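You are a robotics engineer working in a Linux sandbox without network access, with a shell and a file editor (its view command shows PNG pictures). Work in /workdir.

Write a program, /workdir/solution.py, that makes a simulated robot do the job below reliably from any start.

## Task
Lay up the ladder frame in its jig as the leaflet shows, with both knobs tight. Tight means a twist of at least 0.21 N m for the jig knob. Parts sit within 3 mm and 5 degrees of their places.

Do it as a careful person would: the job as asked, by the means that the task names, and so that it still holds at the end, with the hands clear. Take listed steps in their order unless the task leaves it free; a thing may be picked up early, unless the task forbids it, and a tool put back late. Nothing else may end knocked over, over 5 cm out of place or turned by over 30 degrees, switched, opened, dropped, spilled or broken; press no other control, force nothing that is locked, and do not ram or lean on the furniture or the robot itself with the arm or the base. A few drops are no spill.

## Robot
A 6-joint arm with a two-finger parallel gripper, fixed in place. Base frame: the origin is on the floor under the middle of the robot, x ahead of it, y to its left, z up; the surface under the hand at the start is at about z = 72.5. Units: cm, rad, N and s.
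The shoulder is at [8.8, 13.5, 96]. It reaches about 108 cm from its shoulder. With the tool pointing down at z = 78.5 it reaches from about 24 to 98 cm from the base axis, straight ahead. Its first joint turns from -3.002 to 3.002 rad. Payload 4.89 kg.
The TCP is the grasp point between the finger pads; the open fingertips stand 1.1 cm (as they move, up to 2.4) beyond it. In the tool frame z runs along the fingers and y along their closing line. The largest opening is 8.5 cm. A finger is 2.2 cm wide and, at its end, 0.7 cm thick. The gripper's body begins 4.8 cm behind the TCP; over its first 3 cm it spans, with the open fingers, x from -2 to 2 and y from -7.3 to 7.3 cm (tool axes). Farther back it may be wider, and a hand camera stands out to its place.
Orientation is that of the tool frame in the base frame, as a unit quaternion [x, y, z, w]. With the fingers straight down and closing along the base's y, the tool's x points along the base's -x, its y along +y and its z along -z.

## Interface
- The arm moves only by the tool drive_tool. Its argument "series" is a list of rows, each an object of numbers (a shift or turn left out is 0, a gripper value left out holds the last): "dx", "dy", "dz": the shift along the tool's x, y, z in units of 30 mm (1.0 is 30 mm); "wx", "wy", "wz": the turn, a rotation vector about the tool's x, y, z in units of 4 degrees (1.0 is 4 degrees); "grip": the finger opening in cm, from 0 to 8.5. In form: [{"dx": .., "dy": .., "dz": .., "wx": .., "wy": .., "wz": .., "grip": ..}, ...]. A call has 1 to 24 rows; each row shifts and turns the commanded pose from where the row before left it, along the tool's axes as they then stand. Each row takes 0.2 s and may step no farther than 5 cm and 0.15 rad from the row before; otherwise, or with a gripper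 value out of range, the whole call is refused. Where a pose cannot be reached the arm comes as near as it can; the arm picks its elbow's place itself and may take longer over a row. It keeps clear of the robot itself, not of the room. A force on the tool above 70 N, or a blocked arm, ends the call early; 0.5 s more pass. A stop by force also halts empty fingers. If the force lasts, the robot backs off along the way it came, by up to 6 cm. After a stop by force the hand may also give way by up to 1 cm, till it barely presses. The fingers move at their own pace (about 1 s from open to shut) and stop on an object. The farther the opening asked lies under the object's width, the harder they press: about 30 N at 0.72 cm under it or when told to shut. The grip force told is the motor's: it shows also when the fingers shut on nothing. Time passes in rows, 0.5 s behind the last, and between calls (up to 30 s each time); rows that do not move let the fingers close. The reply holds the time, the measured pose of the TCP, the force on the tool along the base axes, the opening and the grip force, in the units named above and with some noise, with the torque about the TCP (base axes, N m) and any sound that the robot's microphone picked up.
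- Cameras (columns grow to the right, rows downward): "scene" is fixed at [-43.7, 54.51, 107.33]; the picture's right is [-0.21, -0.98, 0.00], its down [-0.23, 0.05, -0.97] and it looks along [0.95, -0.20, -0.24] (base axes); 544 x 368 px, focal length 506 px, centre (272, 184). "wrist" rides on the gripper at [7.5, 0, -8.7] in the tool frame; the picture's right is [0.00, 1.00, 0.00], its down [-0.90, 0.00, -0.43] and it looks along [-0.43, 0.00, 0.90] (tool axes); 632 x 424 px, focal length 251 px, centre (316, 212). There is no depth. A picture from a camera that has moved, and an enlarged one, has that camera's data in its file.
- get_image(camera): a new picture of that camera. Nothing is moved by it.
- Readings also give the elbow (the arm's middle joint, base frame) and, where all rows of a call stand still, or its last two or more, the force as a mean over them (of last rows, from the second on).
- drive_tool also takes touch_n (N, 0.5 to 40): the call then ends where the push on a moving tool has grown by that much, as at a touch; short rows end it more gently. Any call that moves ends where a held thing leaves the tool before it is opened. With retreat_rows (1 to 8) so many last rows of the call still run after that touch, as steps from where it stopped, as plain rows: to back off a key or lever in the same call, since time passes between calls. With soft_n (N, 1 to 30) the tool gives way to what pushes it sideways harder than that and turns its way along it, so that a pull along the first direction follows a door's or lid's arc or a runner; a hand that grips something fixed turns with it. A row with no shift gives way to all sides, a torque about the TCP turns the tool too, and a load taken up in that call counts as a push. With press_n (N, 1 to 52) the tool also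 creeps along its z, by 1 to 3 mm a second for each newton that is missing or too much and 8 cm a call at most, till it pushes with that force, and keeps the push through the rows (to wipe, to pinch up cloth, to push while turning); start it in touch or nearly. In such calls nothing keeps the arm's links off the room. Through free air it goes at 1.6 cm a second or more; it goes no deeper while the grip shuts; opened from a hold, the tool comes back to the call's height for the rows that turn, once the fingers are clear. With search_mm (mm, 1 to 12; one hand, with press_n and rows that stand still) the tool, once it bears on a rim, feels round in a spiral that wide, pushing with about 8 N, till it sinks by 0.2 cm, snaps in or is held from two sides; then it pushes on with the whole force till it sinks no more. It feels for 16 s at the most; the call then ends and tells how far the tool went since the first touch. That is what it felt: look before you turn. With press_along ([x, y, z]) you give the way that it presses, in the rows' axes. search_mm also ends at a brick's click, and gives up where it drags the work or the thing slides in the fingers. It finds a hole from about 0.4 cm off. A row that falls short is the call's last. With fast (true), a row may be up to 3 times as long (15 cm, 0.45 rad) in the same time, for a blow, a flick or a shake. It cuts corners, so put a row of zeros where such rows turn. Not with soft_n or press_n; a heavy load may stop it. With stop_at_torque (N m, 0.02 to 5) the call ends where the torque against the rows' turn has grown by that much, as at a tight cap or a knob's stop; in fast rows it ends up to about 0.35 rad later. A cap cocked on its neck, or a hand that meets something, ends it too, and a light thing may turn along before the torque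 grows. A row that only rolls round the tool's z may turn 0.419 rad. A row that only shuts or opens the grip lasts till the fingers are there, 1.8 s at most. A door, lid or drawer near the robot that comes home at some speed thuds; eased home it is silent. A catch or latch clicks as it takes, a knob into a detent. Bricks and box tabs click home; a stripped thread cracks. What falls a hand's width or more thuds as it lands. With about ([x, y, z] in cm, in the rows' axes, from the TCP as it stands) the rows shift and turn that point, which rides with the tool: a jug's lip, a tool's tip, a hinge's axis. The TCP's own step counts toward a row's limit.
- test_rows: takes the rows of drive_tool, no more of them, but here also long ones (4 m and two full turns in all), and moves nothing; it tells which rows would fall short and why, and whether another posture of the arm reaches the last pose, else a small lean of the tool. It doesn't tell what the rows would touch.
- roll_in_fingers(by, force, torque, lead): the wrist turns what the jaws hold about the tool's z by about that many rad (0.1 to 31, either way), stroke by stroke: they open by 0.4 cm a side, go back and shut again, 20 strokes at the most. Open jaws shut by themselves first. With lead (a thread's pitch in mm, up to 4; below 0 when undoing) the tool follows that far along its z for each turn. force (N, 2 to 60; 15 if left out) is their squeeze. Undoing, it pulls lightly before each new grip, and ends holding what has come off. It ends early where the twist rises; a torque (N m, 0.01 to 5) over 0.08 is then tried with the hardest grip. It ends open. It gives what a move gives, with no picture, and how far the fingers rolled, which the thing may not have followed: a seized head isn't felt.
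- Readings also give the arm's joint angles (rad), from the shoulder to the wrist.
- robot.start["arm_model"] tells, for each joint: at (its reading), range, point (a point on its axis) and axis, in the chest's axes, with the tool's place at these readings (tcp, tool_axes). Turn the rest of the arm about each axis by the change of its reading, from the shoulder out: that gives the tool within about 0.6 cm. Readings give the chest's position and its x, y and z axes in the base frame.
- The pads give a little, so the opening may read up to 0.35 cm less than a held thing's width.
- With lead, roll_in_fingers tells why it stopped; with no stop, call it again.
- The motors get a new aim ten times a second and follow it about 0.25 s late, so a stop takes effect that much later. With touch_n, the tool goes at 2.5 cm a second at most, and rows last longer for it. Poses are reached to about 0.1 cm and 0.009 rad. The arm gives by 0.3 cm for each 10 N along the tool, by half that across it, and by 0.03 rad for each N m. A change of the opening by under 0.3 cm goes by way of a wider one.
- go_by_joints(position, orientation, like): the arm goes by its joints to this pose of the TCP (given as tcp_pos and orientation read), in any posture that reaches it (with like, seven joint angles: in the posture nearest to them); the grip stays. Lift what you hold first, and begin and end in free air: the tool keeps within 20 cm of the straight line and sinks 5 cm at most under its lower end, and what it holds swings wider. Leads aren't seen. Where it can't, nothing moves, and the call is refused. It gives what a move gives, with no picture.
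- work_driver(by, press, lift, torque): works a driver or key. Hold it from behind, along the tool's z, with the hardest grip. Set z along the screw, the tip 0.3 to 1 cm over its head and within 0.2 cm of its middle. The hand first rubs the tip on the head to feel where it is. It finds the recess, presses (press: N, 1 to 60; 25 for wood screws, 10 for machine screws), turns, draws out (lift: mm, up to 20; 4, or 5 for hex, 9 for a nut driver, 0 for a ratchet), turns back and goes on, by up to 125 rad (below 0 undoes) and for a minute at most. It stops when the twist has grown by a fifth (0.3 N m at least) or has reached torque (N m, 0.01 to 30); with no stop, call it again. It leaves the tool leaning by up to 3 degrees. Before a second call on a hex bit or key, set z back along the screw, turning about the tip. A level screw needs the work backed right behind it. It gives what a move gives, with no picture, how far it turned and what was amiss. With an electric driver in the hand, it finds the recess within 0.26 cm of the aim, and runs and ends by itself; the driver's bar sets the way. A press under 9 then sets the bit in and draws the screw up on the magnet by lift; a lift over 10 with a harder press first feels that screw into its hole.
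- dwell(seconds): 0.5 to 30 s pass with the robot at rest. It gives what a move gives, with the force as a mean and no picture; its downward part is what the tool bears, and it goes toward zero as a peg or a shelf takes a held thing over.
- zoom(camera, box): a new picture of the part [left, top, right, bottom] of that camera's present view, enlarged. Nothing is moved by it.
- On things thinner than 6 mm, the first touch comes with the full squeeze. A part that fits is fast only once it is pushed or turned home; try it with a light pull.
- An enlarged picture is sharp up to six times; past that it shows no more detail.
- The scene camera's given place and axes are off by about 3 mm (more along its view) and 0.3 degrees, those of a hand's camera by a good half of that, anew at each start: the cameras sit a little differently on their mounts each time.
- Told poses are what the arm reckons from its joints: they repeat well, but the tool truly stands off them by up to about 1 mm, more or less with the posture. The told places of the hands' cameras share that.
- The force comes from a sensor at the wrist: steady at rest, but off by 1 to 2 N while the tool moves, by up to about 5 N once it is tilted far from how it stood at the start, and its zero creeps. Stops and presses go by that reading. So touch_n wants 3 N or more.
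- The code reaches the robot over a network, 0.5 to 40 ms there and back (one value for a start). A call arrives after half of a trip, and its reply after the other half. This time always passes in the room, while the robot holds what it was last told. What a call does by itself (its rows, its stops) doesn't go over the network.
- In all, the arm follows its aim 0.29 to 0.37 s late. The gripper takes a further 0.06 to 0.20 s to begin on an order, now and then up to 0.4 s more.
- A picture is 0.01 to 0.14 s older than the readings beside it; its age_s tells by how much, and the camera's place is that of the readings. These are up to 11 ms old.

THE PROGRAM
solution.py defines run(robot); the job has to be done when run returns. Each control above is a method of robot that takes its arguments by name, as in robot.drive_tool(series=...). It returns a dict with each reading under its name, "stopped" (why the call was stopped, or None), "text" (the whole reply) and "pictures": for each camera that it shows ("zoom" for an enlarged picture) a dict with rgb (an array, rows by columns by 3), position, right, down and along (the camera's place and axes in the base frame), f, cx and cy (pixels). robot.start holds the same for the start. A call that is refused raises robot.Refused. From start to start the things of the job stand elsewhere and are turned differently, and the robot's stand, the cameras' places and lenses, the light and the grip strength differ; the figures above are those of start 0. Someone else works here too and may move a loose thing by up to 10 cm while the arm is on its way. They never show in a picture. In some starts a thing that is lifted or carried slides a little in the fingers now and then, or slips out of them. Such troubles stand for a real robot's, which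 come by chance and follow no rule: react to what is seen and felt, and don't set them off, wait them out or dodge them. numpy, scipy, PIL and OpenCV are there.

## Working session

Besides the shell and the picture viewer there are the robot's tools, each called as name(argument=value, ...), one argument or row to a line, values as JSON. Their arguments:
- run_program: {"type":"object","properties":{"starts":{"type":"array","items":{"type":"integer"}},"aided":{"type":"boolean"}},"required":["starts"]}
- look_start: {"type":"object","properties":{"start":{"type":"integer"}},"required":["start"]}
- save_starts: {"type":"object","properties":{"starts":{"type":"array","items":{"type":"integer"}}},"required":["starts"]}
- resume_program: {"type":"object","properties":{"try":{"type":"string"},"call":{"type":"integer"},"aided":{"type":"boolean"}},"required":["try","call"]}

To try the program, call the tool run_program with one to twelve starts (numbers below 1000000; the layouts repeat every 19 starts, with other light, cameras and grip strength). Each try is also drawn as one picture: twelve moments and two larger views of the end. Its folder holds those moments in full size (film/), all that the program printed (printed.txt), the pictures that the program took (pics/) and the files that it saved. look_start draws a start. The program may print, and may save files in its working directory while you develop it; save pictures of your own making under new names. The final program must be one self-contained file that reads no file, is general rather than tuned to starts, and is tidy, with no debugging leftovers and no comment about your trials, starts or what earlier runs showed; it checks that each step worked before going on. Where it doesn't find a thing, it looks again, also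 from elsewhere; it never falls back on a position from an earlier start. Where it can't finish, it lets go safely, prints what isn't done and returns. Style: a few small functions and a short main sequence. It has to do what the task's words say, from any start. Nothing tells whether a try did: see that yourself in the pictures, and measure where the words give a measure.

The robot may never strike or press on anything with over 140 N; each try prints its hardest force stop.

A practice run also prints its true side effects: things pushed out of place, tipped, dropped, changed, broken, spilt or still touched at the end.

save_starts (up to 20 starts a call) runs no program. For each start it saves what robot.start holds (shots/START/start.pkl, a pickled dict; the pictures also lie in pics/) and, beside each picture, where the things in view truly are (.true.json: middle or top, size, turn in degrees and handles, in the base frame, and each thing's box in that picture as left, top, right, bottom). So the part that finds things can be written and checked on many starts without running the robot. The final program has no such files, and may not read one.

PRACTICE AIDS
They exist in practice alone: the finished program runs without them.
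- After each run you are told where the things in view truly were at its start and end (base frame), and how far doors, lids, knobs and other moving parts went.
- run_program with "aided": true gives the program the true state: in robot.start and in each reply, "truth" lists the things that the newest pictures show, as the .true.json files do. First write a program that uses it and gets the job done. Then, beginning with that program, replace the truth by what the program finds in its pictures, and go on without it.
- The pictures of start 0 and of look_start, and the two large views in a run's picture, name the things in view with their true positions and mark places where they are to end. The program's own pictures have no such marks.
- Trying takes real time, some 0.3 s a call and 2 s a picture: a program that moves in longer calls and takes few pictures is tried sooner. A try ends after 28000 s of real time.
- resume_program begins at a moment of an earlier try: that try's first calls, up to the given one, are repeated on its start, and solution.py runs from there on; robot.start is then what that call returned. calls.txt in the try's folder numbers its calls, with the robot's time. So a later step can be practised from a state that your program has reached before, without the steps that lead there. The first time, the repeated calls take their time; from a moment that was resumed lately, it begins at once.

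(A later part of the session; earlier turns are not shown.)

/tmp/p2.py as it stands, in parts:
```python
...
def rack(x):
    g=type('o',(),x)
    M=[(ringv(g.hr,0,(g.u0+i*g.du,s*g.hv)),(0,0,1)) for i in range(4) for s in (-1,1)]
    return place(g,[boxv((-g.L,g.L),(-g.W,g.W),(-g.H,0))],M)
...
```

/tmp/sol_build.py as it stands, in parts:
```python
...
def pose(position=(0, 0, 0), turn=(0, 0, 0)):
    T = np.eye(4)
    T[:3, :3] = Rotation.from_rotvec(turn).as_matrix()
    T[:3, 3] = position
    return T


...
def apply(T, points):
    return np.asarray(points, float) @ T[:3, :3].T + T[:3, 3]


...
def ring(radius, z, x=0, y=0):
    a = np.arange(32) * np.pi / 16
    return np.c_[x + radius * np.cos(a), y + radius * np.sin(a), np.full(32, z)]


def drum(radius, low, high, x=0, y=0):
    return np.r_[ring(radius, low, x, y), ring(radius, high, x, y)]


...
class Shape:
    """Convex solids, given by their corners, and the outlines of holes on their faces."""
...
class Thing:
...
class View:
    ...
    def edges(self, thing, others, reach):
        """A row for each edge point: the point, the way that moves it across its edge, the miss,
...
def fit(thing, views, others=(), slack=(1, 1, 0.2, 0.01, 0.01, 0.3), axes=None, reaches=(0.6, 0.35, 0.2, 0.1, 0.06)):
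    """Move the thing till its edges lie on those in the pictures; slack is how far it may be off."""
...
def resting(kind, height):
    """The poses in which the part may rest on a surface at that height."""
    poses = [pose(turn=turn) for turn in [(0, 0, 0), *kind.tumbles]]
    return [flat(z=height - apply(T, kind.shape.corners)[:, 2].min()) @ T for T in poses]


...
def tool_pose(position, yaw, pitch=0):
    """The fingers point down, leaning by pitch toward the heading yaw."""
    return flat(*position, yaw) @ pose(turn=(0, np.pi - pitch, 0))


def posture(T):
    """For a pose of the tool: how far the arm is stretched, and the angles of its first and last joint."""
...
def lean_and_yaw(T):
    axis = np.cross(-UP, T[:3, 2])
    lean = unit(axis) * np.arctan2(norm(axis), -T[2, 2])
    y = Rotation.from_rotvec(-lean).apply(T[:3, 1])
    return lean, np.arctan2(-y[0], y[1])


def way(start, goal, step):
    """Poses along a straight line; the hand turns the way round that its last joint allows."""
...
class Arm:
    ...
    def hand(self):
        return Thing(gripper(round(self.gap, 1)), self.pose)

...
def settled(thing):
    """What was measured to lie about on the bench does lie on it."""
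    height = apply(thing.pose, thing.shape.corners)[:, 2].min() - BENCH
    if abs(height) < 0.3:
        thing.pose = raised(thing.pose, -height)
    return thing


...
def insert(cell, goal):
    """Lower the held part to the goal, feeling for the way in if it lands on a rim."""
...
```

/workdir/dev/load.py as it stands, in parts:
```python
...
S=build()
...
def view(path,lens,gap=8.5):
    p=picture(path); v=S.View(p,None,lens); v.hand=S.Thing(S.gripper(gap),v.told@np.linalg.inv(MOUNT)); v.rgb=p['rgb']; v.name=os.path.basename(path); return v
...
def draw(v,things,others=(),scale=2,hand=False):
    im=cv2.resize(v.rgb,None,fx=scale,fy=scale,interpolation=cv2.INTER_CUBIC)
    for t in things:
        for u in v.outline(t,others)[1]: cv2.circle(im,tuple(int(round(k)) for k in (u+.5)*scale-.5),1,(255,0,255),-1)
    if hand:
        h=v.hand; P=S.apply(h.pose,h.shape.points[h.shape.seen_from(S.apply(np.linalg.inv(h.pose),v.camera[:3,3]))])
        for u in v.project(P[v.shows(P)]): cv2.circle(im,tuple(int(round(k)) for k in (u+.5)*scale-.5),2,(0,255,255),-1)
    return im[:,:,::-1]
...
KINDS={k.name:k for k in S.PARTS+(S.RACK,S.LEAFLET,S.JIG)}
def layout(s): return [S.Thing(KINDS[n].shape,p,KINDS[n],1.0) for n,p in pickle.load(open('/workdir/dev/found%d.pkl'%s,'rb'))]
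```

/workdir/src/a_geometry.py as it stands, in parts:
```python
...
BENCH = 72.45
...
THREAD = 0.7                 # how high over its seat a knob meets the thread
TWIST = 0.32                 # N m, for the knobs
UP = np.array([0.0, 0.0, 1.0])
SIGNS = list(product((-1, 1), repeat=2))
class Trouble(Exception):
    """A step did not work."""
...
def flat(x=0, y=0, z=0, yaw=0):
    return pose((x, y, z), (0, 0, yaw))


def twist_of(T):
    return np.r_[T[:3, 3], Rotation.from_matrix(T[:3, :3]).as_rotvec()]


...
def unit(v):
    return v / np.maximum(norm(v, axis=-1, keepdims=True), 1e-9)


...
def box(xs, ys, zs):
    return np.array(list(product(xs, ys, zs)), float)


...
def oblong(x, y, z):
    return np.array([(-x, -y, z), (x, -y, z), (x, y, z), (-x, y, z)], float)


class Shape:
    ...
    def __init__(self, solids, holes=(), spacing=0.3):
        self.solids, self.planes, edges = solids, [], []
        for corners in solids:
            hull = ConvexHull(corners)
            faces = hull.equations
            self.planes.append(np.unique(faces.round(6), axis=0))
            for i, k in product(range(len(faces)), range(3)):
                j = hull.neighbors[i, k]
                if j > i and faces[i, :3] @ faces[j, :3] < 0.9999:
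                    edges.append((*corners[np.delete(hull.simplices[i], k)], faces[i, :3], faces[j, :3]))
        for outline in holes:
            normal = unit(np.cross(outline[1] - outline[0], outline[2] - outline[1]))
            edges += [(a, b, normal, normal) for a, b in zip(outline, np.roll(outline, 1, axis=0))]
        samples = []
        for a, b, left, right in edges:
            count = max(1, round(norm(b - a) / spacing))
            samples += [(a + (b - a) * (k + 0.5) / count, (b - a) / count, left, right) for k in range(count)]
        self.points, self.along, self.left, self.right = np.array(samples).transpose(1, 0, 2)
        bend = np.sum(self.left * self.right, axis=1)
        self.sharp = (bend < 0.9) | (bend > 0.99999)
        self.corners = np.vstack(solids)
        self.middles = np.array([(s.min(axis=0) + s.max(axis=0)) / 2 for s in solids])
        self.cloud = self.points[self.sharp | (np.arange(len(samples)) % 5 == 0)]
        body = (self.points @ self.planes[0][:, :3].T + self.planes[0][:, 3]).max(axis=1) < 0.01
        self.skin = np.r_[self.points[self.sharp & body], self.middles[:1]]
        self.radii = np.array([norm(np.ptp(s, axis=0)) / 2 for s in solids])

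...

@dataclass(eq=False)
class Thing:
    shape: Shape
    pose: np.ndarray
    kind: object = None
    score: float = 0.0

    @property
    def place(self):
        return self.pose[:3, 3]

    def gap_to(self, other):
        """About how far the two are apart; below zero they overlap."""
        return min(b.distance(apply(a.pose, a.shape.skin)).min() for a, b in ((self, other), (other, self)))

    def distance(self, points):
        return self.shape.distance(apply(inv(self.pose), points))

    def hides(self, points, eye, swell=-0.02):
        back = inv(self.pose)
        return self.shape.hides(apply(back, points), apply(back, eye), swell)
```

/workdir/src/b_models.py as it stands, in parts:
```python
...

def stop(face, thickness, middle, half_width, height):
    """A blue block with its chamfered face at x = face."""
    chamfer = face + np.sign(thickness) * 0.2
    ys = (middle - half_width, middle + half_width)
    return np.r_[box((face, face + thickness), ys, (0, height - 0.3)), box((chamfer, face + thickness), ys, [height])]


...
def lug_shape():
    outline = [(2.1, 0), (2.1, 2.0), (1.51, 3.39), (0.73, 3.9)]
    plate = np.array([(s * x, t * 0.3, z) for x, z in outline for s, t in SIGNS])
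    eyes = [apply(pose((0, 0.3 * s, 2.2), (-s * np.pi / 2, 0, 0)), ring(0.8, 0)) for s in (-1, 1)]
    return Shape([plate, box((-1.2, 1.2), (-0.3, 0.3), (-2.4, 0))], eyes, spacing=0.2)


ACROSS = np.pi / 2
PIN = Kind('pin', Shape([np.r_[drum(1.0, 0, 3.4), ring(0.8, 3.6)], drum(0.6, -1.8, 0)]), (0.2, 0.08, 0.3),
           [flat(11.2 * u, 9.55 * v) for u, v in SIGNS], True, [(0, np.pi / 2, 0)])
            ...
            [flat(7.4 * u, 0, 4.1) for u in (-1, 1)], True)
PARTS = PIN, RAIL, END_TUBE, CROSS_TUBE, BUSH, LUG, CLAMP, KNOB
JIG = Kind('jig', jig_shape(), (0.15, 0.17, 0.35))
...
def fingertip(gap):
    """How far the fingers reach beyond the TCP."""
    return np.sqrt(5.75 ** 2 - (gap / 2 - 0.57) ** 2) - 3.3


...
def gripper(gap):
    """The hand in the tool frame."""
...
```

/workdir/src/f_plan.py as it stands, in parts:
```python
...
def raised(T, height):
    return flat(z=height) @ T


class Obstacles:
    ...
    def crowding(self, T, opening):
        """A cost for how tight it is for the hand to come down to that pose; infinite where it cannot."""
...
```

View /tmp/m.png

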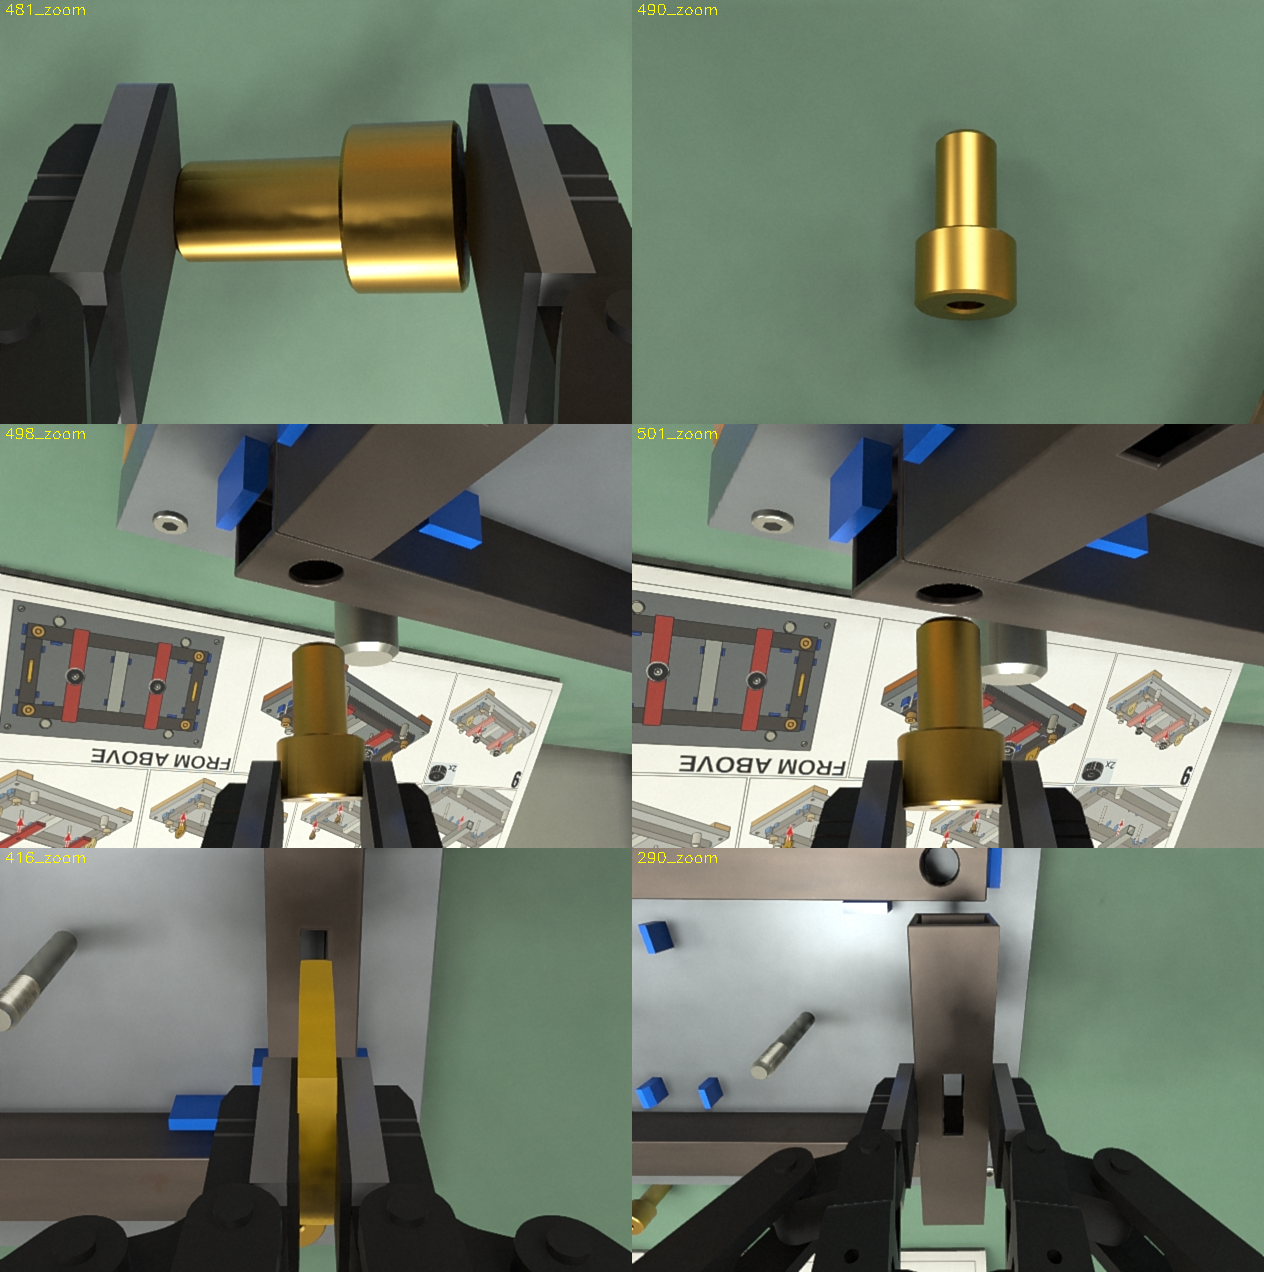

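```bash
cd /workdir; grep -h -A8 'flanged bush' shots/1/pics/*scene.true.json | tr -d ' \n' | cut -c1-300; echo; python - <<'EOF'
import json,glob
seen=set()
for f in glob.glob('/workdir/shots/*/pics/*.true.json'):
    for t in json.load(open(f))['things']:
        if t['name'] not in seen: seen.add(t['name']); print(t)
EOF
cat > /tmp/t14.py <<'EOF'
import sys,time,pickle; sys.path.insert(0,'/workdir/dev')
from load import *
from scipy.optimize import minimize
inv=np.linalg.inv
def setup(run,P,G,lie,hands):
    d='/workdir/runs/%s/'%run
    lens,rows=pickle.load(open(sorted(glob.glob(d+'state*'))[-1],'rb')); lens=np.array(lens); J=np.array(rows[0][1])
    out=[(view(d+'pics/%d_zoom.png'%lie,lens,4.5),J@P)]
    for n in hands:
        v=view(d+'pics/%d_zoom.png'%n,lens,2.0); out.append((v,v.hand.pose@inv(G)@P))
    return out
pin=setup('015_start8',S.pose((-40,-14,-2.53),(1.42,1.07,-1.41))@S.pose((0,-.02,-.03),(-.01,0,0)),S.pose((-40.88,-17.06,-.89),(-2,-1.51,-.88)),159,(169,172))
bush=setup('015_start10',S.pose((40,-14,-2.58),(-1.35,.91,1.57))@S.pose((.02,.25,.07)),S.pose((39.12,-11.8,-.74),(2.31,-1.56,.61)),490,(498,501))
def mk(R,H,r,L,ct,cs,hole):
    body=np.r_[S.drum(R,0,H-ct),S.ring(R-ct,H)]; stem=np.r_[S.drum(r,-(L-H)+cs,0),S.ring(r-cs,-(L-H))]
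    return S.Shape([body,stem],[S.ring(hole,H)] if hole else [],0.15)
def cost(p,data,show=False):
    sh=mk(*p); c=0; ims=[]
    for v,T in data:
        t=S.Thing(sh,T.copy()); S.fit(t,[v],(),(.3,.3,.3,.1,.1,.1),reaches=(.25,.15,.1,.06,.04,.03))
        e=v.edges(t,(),0.05); w=e[:,8]/e[:,8].max(); c+=np.mean(1-w*np.exp(-(e[:,6]/.02)**2))
        if show: ims.append(draw(v,[t],(),1)); print(t.score,S.apply(inv(v.camera),t.place)-S.apply(inv(v.camera),T[:3,3]))
    return ims if show else c
rows=[]
for data,p in ((pin,[1,3.6,.6,5.4,.2,.15,0]),(bush,[1.05,1.3,.63,3.7,.04,.12,.375])):
    best=cost(p,data)
    for step in (.05,.05,.02,.02,.01):
        for i in (0,1,2,4,5,6):
            if p[i]==0: continue
            for sg in (1,-1):
                q=list(p); q[i]+=sg*step
                if q[i]>0.005:
                    c=cost(q,data)
                    if c<best: best,p=c,q
    print(np.round(p,3),best); rows.append(np.hstack(cost(p,data,True)))
cv2.imwrite('/tmp/m.png',np.vstack(rows))
EOF
python /tmp/t14.py
```

```text
{"time_s":0.0,"things":[{"name":"jigpin","centre":[82.7,13.5,75.2],"size":[2.0,2.0,5.4],"yaw":-9.0,"tilt":0,"foot_top_z":[72.5,77.9],"box":[435,252,450,285]},{"name":"flangedbush","centre":[76.7,37.1,74.3],"size":[2.1,2.1,3.7],"yaw":23.0,"tilt":0,"foot_top_z":[72.5,76.2],"box":[402,208,413,227]},{"n

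{'name': 'jig pin', 'centre': [39.0, 27.4, 75.2], 'size': [2.0, 2.0, 5.4], 'yaw': 77.0, 'tilt': 0, 'foot_top_z': [72.5, 77.9], 'box': [247, 214, 261, 234]}
{'name': 'flanged bush', 'centre': [84.2, 43.0, 74.3], 'size': [2.1, 2.1, 3.7], 'yaw': -98.0, 'tilt': 0, 'foot_top_z': [72.5, 76.2], 'box': [325, 357, 333, 370]}
{'name': 'side rail', 'centre': [40.3, 52.3, 73.7], 'size': [32.0, 2.5, 2.5], 'yaw': 45.0, 'tilt': 0, 'foot_top_z': [72.5, 75.0], 'box': [320, 166, 409, 255]}
{'name': 'slotted end tube', 'centre': [18.3, 63.2, 73.7], 'size': [11.9, 2.5, 2.5], 'yaw': 44.0, 'tilt': 0, 'foot_top_z': [72.5, 75.0], 'box': [428, 75, 485, 142]}
{'name': 'lifting lug', 'centre': [85.2, 23.4, 76.2], 'size': [4.2, 0.6, 6.3], 'yaw': -44.0, 'tilt': 0, 'foot_top_z': [73.1, 79.4]}
{'name': 'bridge clamp', 'centre': [39.9, 34.8, 73.1], 'size': [17.6, 2.5, 1.2], 'yaw': -51.0, 'tilt': 0, 'foot_top_z': [72.5, 73.7], 'box': [259, 192, 331, 250]}
[1.   3.65 0.6  5.4  0.21 0.1  0.  ] 1.1944465754501623
0.6784126239030489 [ 0.004 -0.011  0.091]
0.789597334119223 [0.066 0.149 0.135]
0.8143609764102178 [0.063 0.149 0.121]
[1.05  1.35  0.64  3.7   0.06  0.12  0.435] 0.8940188286690338
0.8194022473775678 [ 0.009 -0.016  0.139]
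0.8338321955228338 [-0.244 -0.035  0.156]
0.8468603790820051 [-0.241 -0.034  0.149]
```

View /tmp/m.png

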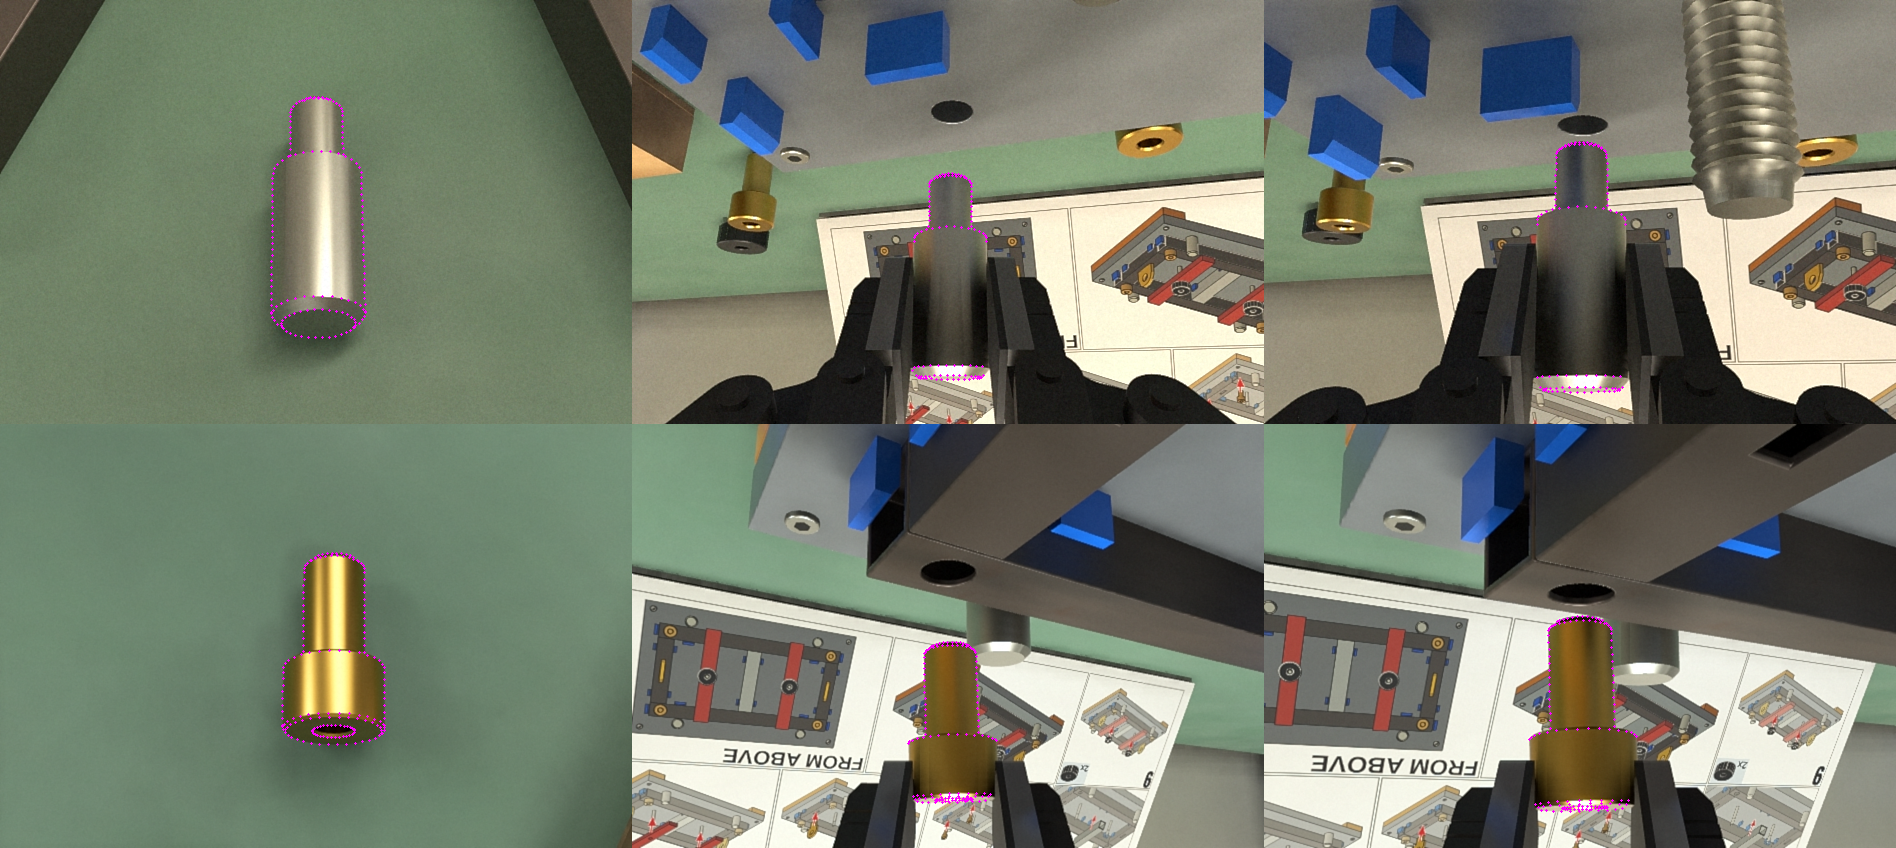

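```bash
cd /workdir; cp -r src dev/src_v1; python - <<'EOF'
p='src/b_models.py'; s=open(p).read()
i=s.index('@dataclass(eq=False)\nclass Kind'); j=s.index('def stop(')
s=s[:i]+'''@dataclass(eq=False)
class Kind:
    """A sort of thing. Its z is up as it sits in the jig, and its body stands on z = 0."""
    name: str
    shape: Shape
    tint: tuple              # its colour against the bench's: logarithms of red/green, blue/green and green
    seats: tuple = ()        # where it belongs, in the jig's frame
    holds: tuple = ()        # where it can be gripped: the axis that the fingers close along, and a box's spans
    tumbles: tuple = ()      # the turns that take it from upright to its other ways of resting

    @property
    def round(self):
        return self in (PIN, BUSH, KNOB)

    @property
    def proof(self):
        """The score from which a match counts."""
        return 0.44 if self in (PIN, BUSH) else 0.6

    @cached_property
    def body(self):
        """Its main solid, without what is sunk in a hole."""
        return Shape(self.shape.solids[:1])

    @property
    def size(self):
        return np.ptp(self.shape.solids[0], axis=0)

    @property
    def stem(self):
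        """How far it reaches below its body."""
        return -self.shape.corners[:, 2].min()

    @cached_property
    def spins(self):
        """The turns about its z that leave it as it is."""
        return [flat(yaw=yaw) for yaw in np.arange(0, 2 * np.pi, np.pi / 12 if self.round else np.pi)]

    @cached_property
    def likes(self):
        """All turns that leave it as it is: a bar is the same upside down."""
        flips = [np.eye(4)] + [pose((0, 0, self.size[2]), (np.pi, 0, 0))] * (not self.stem)
        return [spin @ flip for spin in self.spins for flip in flips]


def bar(name, length, height, holes, tint, seats):
    """A tube or a flat bar, with holes that go right through."""
    spans = (-length / 2, length / 2), (-1.25, 1.25), (0, height)
    holes = holes + [apply(pose((0, 0, height), (np.pi, 0, 0)), hole) for hole in holes]
    return Kind(name, Shape([box(*spans)], holes), tint, seats, [(1, spans), (2, spans)], [(ACROSS, 0, 0)] * bool(holes))


def turned(name, radius, height, chamfer, stem_radius, stem, bore, tint, seats, lean):
    """A round part with a thinner stem below; lean is its angle when it lies."""
    body = np.r_[drum(radius, 0, height - chamfer), ring(radius - chamfer, height)]
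    foot = np.r_[drum(stem_radius, 0.12 - stem, 0), ring(stem_radius - 0.12, -stem)]
    bores = [ring(bore, height), ring(bore, -stem)[::-1]] if bore else []
    holds = [(1, ((0, 0), (-radius, radius), (0, height - chamfer))),
             (1, ((0, 0), (-stem_radius, stem_radius), (0.2 - stem, -0.2))),
             (2, ((-0.35, 0.35), (-0.35, 0.35), (-stem, height)))]
    return Kind(name, Shape([body, foot], bores), tint, seats, holds, [(0, lean, 0), (0, np.pi, 0)])


'''+s[j:]
i=s.index('ACROSS = np.pi / 2'); j=s.index('PARTS = PIN')
s=s[:i]+'''PIN = turned('pin', 1.0, 3.6, 0.2, 0.595, 1.8, 0, (0.2, 0.08, 0.3), [flat(11.2 * u, 9.55 * v) for u, v in SIGNS], ACROSS)
RAIL = bar('rail', 32, 2.5, [ring(0.71, 2.5, 14.25 * s) for s in (-1, 1)], (0.22, 0.06, -0.3),
           [flat(0, 7.25 * v) for v in (1, -1)])
END_TUBE = bar('end tube', 11.88, 2.5, [oblong(1.26, 0.36, 2.5)], (0.22, 0.06, -0.3),
               [flat(14.75 * u, 0, 0, ACROSS) for u in (-1, 1)])
CROSS_TUBE = bar('cross tube', 11.88, 2.5, [], (0.17, 0.12, 0.4), [flat(0, 0, 0, ACROSS)])
BUSH = turned('bush', 1.04, 1.3, 0, 0.64, 2.4, 0.4, (0.42, -0.55, 0),
              [flat(14.25 * u, 7.25 * v, 2.5) for u, v in SIGNS], 1.39)
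LUG = Kind('lug', lug_shape(), (0.4, -0.75, 0.2), [flat(14.75 * u, 0, 2.5, ACROSS) for u in (-1, 1)],
           [(1, ((-1.2, 1.2), (-0.3, 0.3), (0.2, 3.6))), (0, ((-2.1, 2.1), (-0.3, 0.3), (0, 2))),
            (0, ((-1.2, 1.2), (-0.3, 0.3), (-2.4, -0.3)))], [(ACROSS, 0, 0)])
CLAMP = bar('clamp', 17.6, 1.2, [ring(0.45, 1.2)], (0.73, 0.03, -0.3), [flat(7.4 * u, 0, 2.5, ACROSS) for u in (-1, 1)])
KNOB = turned('knob', 1.585, 1.4, 0, 0.8, 0.4, 0.43, (0.16, 0.08, -1.0), [flat(7.4 * u, 0, 4.1) for u in (-1, 1)], ACROSS)
'''+s[j:]
open(p,'w').write(s)

p='src/a_geometry.py'; s=open(p).read()
s=s.replace("UP = np.array","ACROSS = np.pi / 2\nUP = np.array",1)
s=s.replace('''        self.cloud = self.points[self.sharp | (np.arange(len(samples)) % 5 == 0)]
        body = (self.points @ self.planes[0][:, :3].T + self.planes[0][:, 3]).max(axis=1) < 0.01
        self.skin = np.r_[self.points[self.sharp & body], self.middles[:1]]
''','''        self.cloud = self.points[self.sharp | (np.arange(len(samples)) % 5 == 0)]
        body = (self.cloud @ self.planes[0][:, :3].T + self.planes[0][:, 3]).max(axis=1) < 0.01
        self.skin = np.r_[self.cloud[body], self.middles[:1]]
''')
open(p,'w').write(s)

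p='src/f_plan.py'; s=open(p).read()
i=s.index('@dataclass\nclass Grasp')
s=s[:i]+'''@dataclass
class Grasp:
    tool: np.ndarray             # in the part's frame
    width: float
    cost: float = 0.0
    offset: float = 0.0          # how far from the part's middle it holds
    opening: float = 0.0
    slide: np.ndarray = None     # the shift that frees the part before it is lifted


def grasps_on(kind, hold, up):
    """The grasps on one hold of a part that lies with this direction upward."""
    axis, spans = hold
    y, width = np.eye(3)[axis], np.ptp(spans[axis])
    level = pose(np.mean(spans, axis=1))
    level[:3, :3] = np.c_[unit(np.cross(y, up)), y, unit(up - y * up[axis])]
    steps = [np.linspace(*span, int(np.ptp(span) / 0.2) + 1) for span in spans]
    steps[axis] = [np.mean(spans[axis])]
    face, (middle, *corners) = apply(inv(level), box(*steps)), apply(inv(level), np.r_[kind.shape.middles[:1], kind.shape.corners])
    length, top = face[:, 0].max(), face[:, 2].max()
    xs = np.arange(0, length + 0.9, 0.4 if length < 2.5 else 1.5)
    for pitch, x in product(np.arange(-6, 7) * 0.15, np.unique([-xs, xs])):
        near = face[abs(face[:, 0] - x) < 3]
        floor = min(corner[2] for corner in corners) if length < 2.5 else near[:, 2].min()
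        for z in np.arange(floor + 0.22 + 1.1 * abs(np.sin(pitch)), near[:, 2].max() + 0.6, 0.45):
            tip = tool_pose((x, 0, z), 0, pitch)
            on_pad = (near - tip[:3, 3]) @ tip[:3, :3]
            bite = np.minimum(1.1 - abs(on_pad[:, 0]), -on_pad[:, 2])
            if bite.max() > 0.22 and on_pad[bite > 0, 2].min() > -3:
                held = near[bite > 0]
                offset = abs(held[:, 0].mean() - middle[0])
                cost = abs(pitch) + 0.25 * offset + 1.5 * max(0, 1 - bite.max()) ** 2
                cost += 0.3 * abs(norm(np.ptp(held, axis=0)) / 2.3 - 1) + 0.5 * (hold is not kind.holds[0])
                yield Grasp(level @ tip @ flat(z=-fingertip(width)), width, cost, offset)


def grasps_of(part):
    """All grasps on a part as it lies, cheapest first; each with its likes from other sides."""
    kind, up, grasps = part.kind, part.pose[2, :3], []
    upright = up[2] > 0.97
    start = flat(yaw=np.arctan2(up[1], up[0]) * (kind.round and not upright))
    for hold, half in product(kind.holds, [0] if upright else [0, np.pi]):
        if abs(up @ start[:3, hold[0]]) < 0.65:
            grasps += [replace(grasp, tool=start @ grasp.tool @ flat(yaw=half))
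                       for grasp in grasps_on(kind, hold, up @ start[:3, :3])]
    for grasp in sorted(grasps, key=lambda grasp: grasp.cost):
        tools = [spin @ grasp.tool for spin in kind.spins]
        down = up @ grasp.tool[:3, 2]
        yield [replace(grasp, tool=tool) for tool in tools if up @ tool[:3, 2] < min(-0.55, down + 0.1)]


def placing(kind, grasp, seat, obstacles):
    """The cost and the pose in which the gripped part is best let go at its seat."""
    best = np.inf, None
    if grasp.tool[2, 2] > (-0.99 if kind is KNOB else -0.55) or grasp.offset > 2:
        return best
    if kind is KNOB and norm(grasp.tool[:2, 3]) > 0.3:
        return best
    lowest = apply(grasp.tool, gripper(round(grasp.width + 0.9, 1)).corners)[:, 2].min()
    for short, spin in product({KNOB: [THREAD], BUSH: [0, 0.5, 1.0], LUG: [0, 0.5, 1.0]}.get(kind, [0]), kind.spins):
        if lowest + short > -0.3:
            goal = raised(seat @ spin, short)
            T = goal @ grasp.tool
            cost = short * (kind is not KNOB) + 0.1 * abs(posture(T)[2]) + 0.3 * max(0, posture(T)[0] - 76)
            if cost < best[0]:
                best = min(best, (cost + obstacles.crowding(T, grasp.width + 0.9), goal), key=lambda pair: pair[0])
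    return best


def laying(kind, grasp):
    """The most upright way in which the gripped part can be laid on the bench, and its rank.
    A squat part may be let go on its edge, to tip the rest of the way."""
    for rank, rest in enumerate(resting(kind, BENCH)):
        lie = min((rest @ like for like in kind.likes), key=lambda lie: (lie @ grasp.tool)[2, 2])
        lean = lean_and_yaw(lie @ grasp.tool)[0]
        excess = max(0, norm(lean) - 1.0)
        if excess <= (0.6 if rank == 0 and kind.stem < 1 else 0):
            lie = pose(turn=-excess * unit(lean)) @ lie
            lie[:3, 3] = 0, 0, BENCH - (kind.shape.corners @ lie[2, :3]).min()
            hand = apply(lie @ grasp.tool, gripper(round(grasp.width + 0.9, 1)).corners)
            return rank + excess, raised(lie, max(0, BENCH + 0.2 - hand[:, 2].min()))
    return np.inf, None


def freeing_slides(part, obstacles):
    """The level shifts, shortest first, after which the part can be lifted."""
    body = part.kind.body if part.pose[2, 2] > 0.9 else part.shape
    now = min(0.1, obstacles.room(body, raised(part.pose, 0.3)) - 0.08)
    for length, angle in [(0, 0), *product((0.6, 1.2, 2, 3, 4.5), np.arange(12) * np.pi / 6)]:
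        shift = flat(length * np.cos(angle), length * np.sin(angle))
        stages = [raised(pose(shift[:3, 3] / 2), 0.3)] + [raised(shift, height) for height in (0.3, 1, 2, 3, 4.5)]
        rooms = (obstacles.room(body, stage @ part.pose) for stage in stages)
        if all(room > (now if k < 2 or length == 0 else 0.3) for k, room in enumerate(rooms)):
            yield shift


def picking(part, obstacles, further_cost):
    """The cheapest grasp with which the part can be taken from where it lies, or None."""
    best, least, itself = None, np.inf, Obstacles([part])
    slides = list(islice(freeing_slides(part, obstacles), 8))
    for likes in filter(None, grasps_of(part) if slides else ()):
        if likes[0].cost > least:
            break
        if itself.room(gripper(round(likes[0].width + 0.4, 1)), part.pose @ likes[0].tool) < 0:
            continue
        extra = None
        for grasp, margin in product(likes, (0.7, 0.3)):
            T, cost = part.pose @ grasp.tool, grasp.cost + (0.7 - margin)
            cost += 0.05 * abs(posture(T)[2]) + abs(T[2, 1])
            if cost + (extra or 0) < least:
                cost += obstacles.crowding(T, grasp.width + 2 * margin)
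            if cost + (extra or 0) < least:
                extra = further_cost(grasp) if extra is None else extra
                slide = next((shift for shift in slides if obstacles.crowding(shift @ T, grasp.width) < np.inf), None)
                if slide is not None and cost + extra < least:
                    least = cost + extra
                    best = replace(grasp, cost=least, opening=grasp.width + 2 * margin, slide=slide)
    return best


def plan_transfer(part, seat, things):
    """A grasp that serves both to take the part and to seat it, or None."""
    obstacles = Obstacles([thing for thing in things if thing is not part])
    return picking(part, obstacles, lambda grasp: placing(part.kind, grasp, seat, obstacles)[0])


def plan_lift(part, things):
    """A grasp with which the part can be taken and laid on the bench, or None."""
    obstacles = Obstacles([thing for thing in things if thing is not part])
    return picking(part, obstacles, lambda grasp: 2 * laying(part.kind, grasp)[0] if grasp.offset < 8.5 else np.inf)


def parking(part, grasp, jig, things):
    """A free place on the bench for the gripped part, well within reach. A lying one points across the arm."""
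    obstacles, lie = Obstacles([thing for thing in things if thing is not part]), laying(part.kind, grasp)[1]
    spots = [apply(jig.pose, (u, v, 0))[:2] for u, v in product(range(-48, 49, 3), range(-18, 19, 3))]
    spots.sort(key=lambda spot: norm(spot - part.place[:2]) + 3 * max(0, norm(spot) - 72, 45 - norm(spot)))
    for room, spot in product((6, 4, 2.5) if lie is not None else (), spots):
        goals = [flat(*spot, 0, yaw) @ lie for yaw in np.arange(12) * np.pi / 6]
        goals.sort(key=lambda goal: abs(goal[:2, 2] @ unit(spot)) * 4 + norm(twist_of(inv(part.pose) @ goal)[3:]))
        for goal in goals[:6]:
            on_bench = apply(inv(jig.pose) @ goal, part.shape.corners)[:, 1].min() > -15 - 2 * (6 - room)
            if on_bench and obstacles.room(part.shape, goal, room) >= room:
                if obstacles.crowding(goal @ grasp.tool, grasp.width + 0.9) < 0.1:
                    return goal
    raise Trouble('no free place for the %s' % part.kind.name)
'''
open(p,'w').write(s)
EOF
cat > /tmp/t9.py <<'EOF'
import sys,time,pickle; sys.path.insert(0,'/workdir/dev')
from load import *
def show(x,g):
    T=x.pose@g.tool; tilt=np.arccos(-T[2,2]); k=x.kind; tip=S.apply(g.tool,(0,0,S.fingertip(g.width)))
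    return ' %.1f'%g.cost+('t%.1f'%tilt if tilt>0.1 else '')+('L' if x.pose[2,2]<.8 else '')+('s%.1f'%np.linalg.norm(g.slide[:2,3]) if g.slide[:2,3].any() else '')+('x%.1f'%g.offset if g.offset>.3 else '')+('n' if g.opening-g.width<1 else '')+('w%.1f'%g.width if abs(g.width-k.size[1])>.1 else '')+'z%.1f'%tip[2]
if __name__=='__main__':
  for s in map(int,sys.argv[1:]):
    th=layout(s); J=th[0].pose; done=[]; line=''; t=time.time()
    for x in th[1:]:
        if x.kind is S.KNOB: x.pose[2,3]=S.BENCH+.4
        S.settled(x)
    lugs=[x for x in th if x.kind is S.LUG]; rack=[x for x in th if x.kind is S.RACK][0]
    for x,u in zip(lugs,(7,11.5)): x.pose=rack.pose@S.flat(u,0,3,S.ACROSS)
    for k in S.PARTS:
        line+=' |'+k.name[:2]
        for seat in k.seats:
          for _ in range(3):
            parts=[x for x in th if x.kind is k and x not in done]
            for x in parts:
                g=S.plan_transfer(x,J@seat,th)
                if g: break
            if g: line+=show(x,g); break
            x=parts[0]; g=S.plan_lift(x,th); line+=' ['; m=x
            if not g:
                for m in sorted([y for y in th if y.kind in S.PARTS and y not in done and y is not x and y.gap_to(x)<3],key=x.gap_to):
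                    if S.plan_lift(x,[y for y in th if y is not m]):
                        g=S.plan_lift(m,th)
                        if g: break
            if not g: line+='STUCK]'; break
            line+=m.kind.name+show(m,g); m.pose=S.parking(m,g,th[0],th); line+='->%s]'%S.apply(np.linalg.inv(J),m.place)[:2].round(0)
          x.pose=J@seat; done.append(x)
    print(s,'%.0fs'%(time.time()-t),line,flush=True)
EOF
(timeout 550 python /tmp/t9.py 0 3 4 8 13 > /tmp/o1.txt 2>&1 &  timeout 550 python /tmp/t9.py 9 10 6 15 14 > /tmp/o2.txt 2>&1; wait); cat /tmp/o1.txt /tmp/o2.txt
```

```text
/tmp/t9.py:4: RuntimeWarning: invalid value encountered in arccos
  T=x.pose@g.tool; tilt=np.arccos(-T[2,2]); k=x.kind; tip=S.apply(g.tool,(0,0,S.fingertip(g.width)))
0 19s  |pi 0.0z1.1 0.0z1.1 0.0z1.1 0.0z1.1 |ra 0.2z1.6 0.1z1.6 |en 0.1z1.1 0.2z1.1 |cr 0.1z1.1 |bu 0.4z0.5 0.3z0.5 0.7t0.3z0.4 [bush 1.7t0.5Lx0.3z-0.5->[-27. -12.]] 0.4z0.5 |lu 0.1z2.3 0.1z2.3 |cl 1.6t0.3x1.8nz0.5 2.1t0.2s2.0x1.6nz0.4 |kn 0.1z-0.2 [knob 0.3t0.2z-0.0->[ 42. -12.]] 0.1z-0.2
3 14s  |pi 0.0z1.1 0.1z1.6 0.0z1.1 0.0z1.1 |ra 0.2z1.6 0.1z1.6 |en 0.1z1.1 0.1z1.1 |cr 0.1z1.1 |bu 0.4z0.5 0.3z0.5 0.3z0.5 0.4z0.5 |lu 0.1z2.3 0.1z2.3 |cl 0.1z0.2 [clamp 3.0x8.4z0.2->[-30.  -6.]] 0.1z0.2 |kn 0.1z-0.2 [knob 0.7t0.6z0.4->[ 42. -12.]] 0.1z-0.2
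4 25s  |pi 0.0z1.1 0.1z1.1 0.0z1.1 [pin 2.8Lx1.3z0.1->[-48.  -3.]] 1.3t0.6Lz1.3 |ra 0.2z1.6 0.2z1.6 |en 0.0z1.1 0.1z1.1 |cr 0.1z1.1 |bu 0.3z0.5 0.8z0.5 0.3z0.5 0.4z0.5 |lu 0.1z2.3 0.1z2.3 |cl 0.1z0.2 0.4z0.2 |kn 0.1z-0.2 0.1z-0.2
8 24s  |pi 0.0z1.1 0.0z1.1 0.0z1.1 [STUCK] |ra 0.2z1.6 0.2z1.6 |en 0.2t0.2z1.3 0.1z1.1 |cr 0.1z1.1 |bu 1.1t0.1z0.7 0.4z0.5 0.4z0.5 0.4z0.5 |lu 0.1z2.3 0.1z2.3 |cl 0.1z0.2 0.1z0.2 |kn 0.4t0.1z-0.0 [knob 0.6t0.4z0.3->[ 42. -12.]] 0.1z-0.2
13 13s  |pi 0.0z1.1 0.1z1.1 0.0z1.1 0.2t0.1z0.8 |ra 0.2z1.6 0.2z1.6 |en 0.2t0.2z1.3 0.1z1.1 |cr 0.1z1.1 |bu 0.6t0.2z0.7 0.3z0.5 0.5t0.2z0.2 1.1t0.5z0.5 |lu 0.1z2.3 0.3t0.2z2.5 |cl 0.3z0.2 0.1z0.2 |kn 0.1z-0.2 [knob 0.6t0.5z0.3->[-27.  -3.]] 0.1z-0.2
9 10s  |pi 0.0z1.1 0.0z1.1 0.2z2.0 0.0z1.1 |ra 0.2z1.6 0.2z1.6 |en 0.0z1.1 0.1z1.1 |cr 0.3t0.2z1.3 |bu 0.3z0.5 0.3z0.5 0.3z0.5 [clamp 0.5x1.5z0.2->[-30.   0.]] 1.4t0.5Ls0.6x0.3z1.4 |lu 0.1z2.3 0.1z2.3 |cl 0.1z0.2 0.1z0.2 |kn 0.1z-0.2 0.1z-0.2
/tmp/t9.py:4: RuntimeWarning: invalid value encountered in arccos
  T=x.pose@g.tool; tilt=np.arccos(-T[2,2]); k=x.kind; tip=S.apply(g.tool,(0,0,S.fingertip(g.width)))
10 13s  |pi 0.0z1.1 0.0z1.1 0.1z1.6 0.0z1.1 |ra 0.2z1.6 0.2z1.6 |en 0.1z1.1 0.2z1.1 |cr 0.1z1.1 |bu 0.3z0.5 0.3z0.5 0.3z0.5 0.4z0.5 |lu 0.1z2.3 0.1z2.3 |cl 0.6z0.7 [clamp 2.3x8.4z0.2->[-30.  -6.]] 0.1z0.2 |kn 0.1z-0.2 [knob 0.5t0.3z0.1->[ 42. -12.]] 0.1z-0.2
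6 17s  |pi 0.0z1.1 0.1z1.1 0.0z1.1 0.0z1.1 |ra 0.2z1.6 0.2z1.6 |en 0.1z1.1 0.1z1.1 |cr 0.1z1.1 |bu 1.0z0.5 0.3z0.5 0.3z0.5 0.4z0.5 |lu 0.1z2.3 0.1z2.3 |cl 0.1z0.2 [clamp 2.4s1.2x6.0nz0.2->[-30.  -6.]] 0.1z0.2 |kn 0.1z-0.2 0.1z-0.2
15 8s  |pi 0.2z2.0 0.0z1.1 0.0z1.1 0.0z1.1 |ra 0.3z1.6 0.5z1.6 |en 0.0z1.1 0.1z1.1 |cr 0.1z1.1 |bu 0.4z0.5 0.3z0.5 0.3z0.5 1.4t0.5Lx0.3z1.4 |lu 0.1z2.3 0.1z2.3 |cl 0.1z0.2 0.3z0.2 |kn 0.1z-0.2 0.1z-0.2
14 9s  |pi 0.0z1.1 0.0z1.1 0.2z2.0 0.0z1.1 |ra 0.2z1.6 0.2z1.6 |en 0.1z1.1 0.2z1.1 |cr 0.1z1.1 |bu 0.4z0.5 0.3z0.5 0.3z0.5 0.4z0.5 |lu 0.1z2.3 0.1z2.3 |cl 0.1z0.2 0.2s2.0z0.2 |kn 0.1z-0.2 [knob 0.3t0.1z-0.0->[39. -9.]] 0.1z-0.2
```

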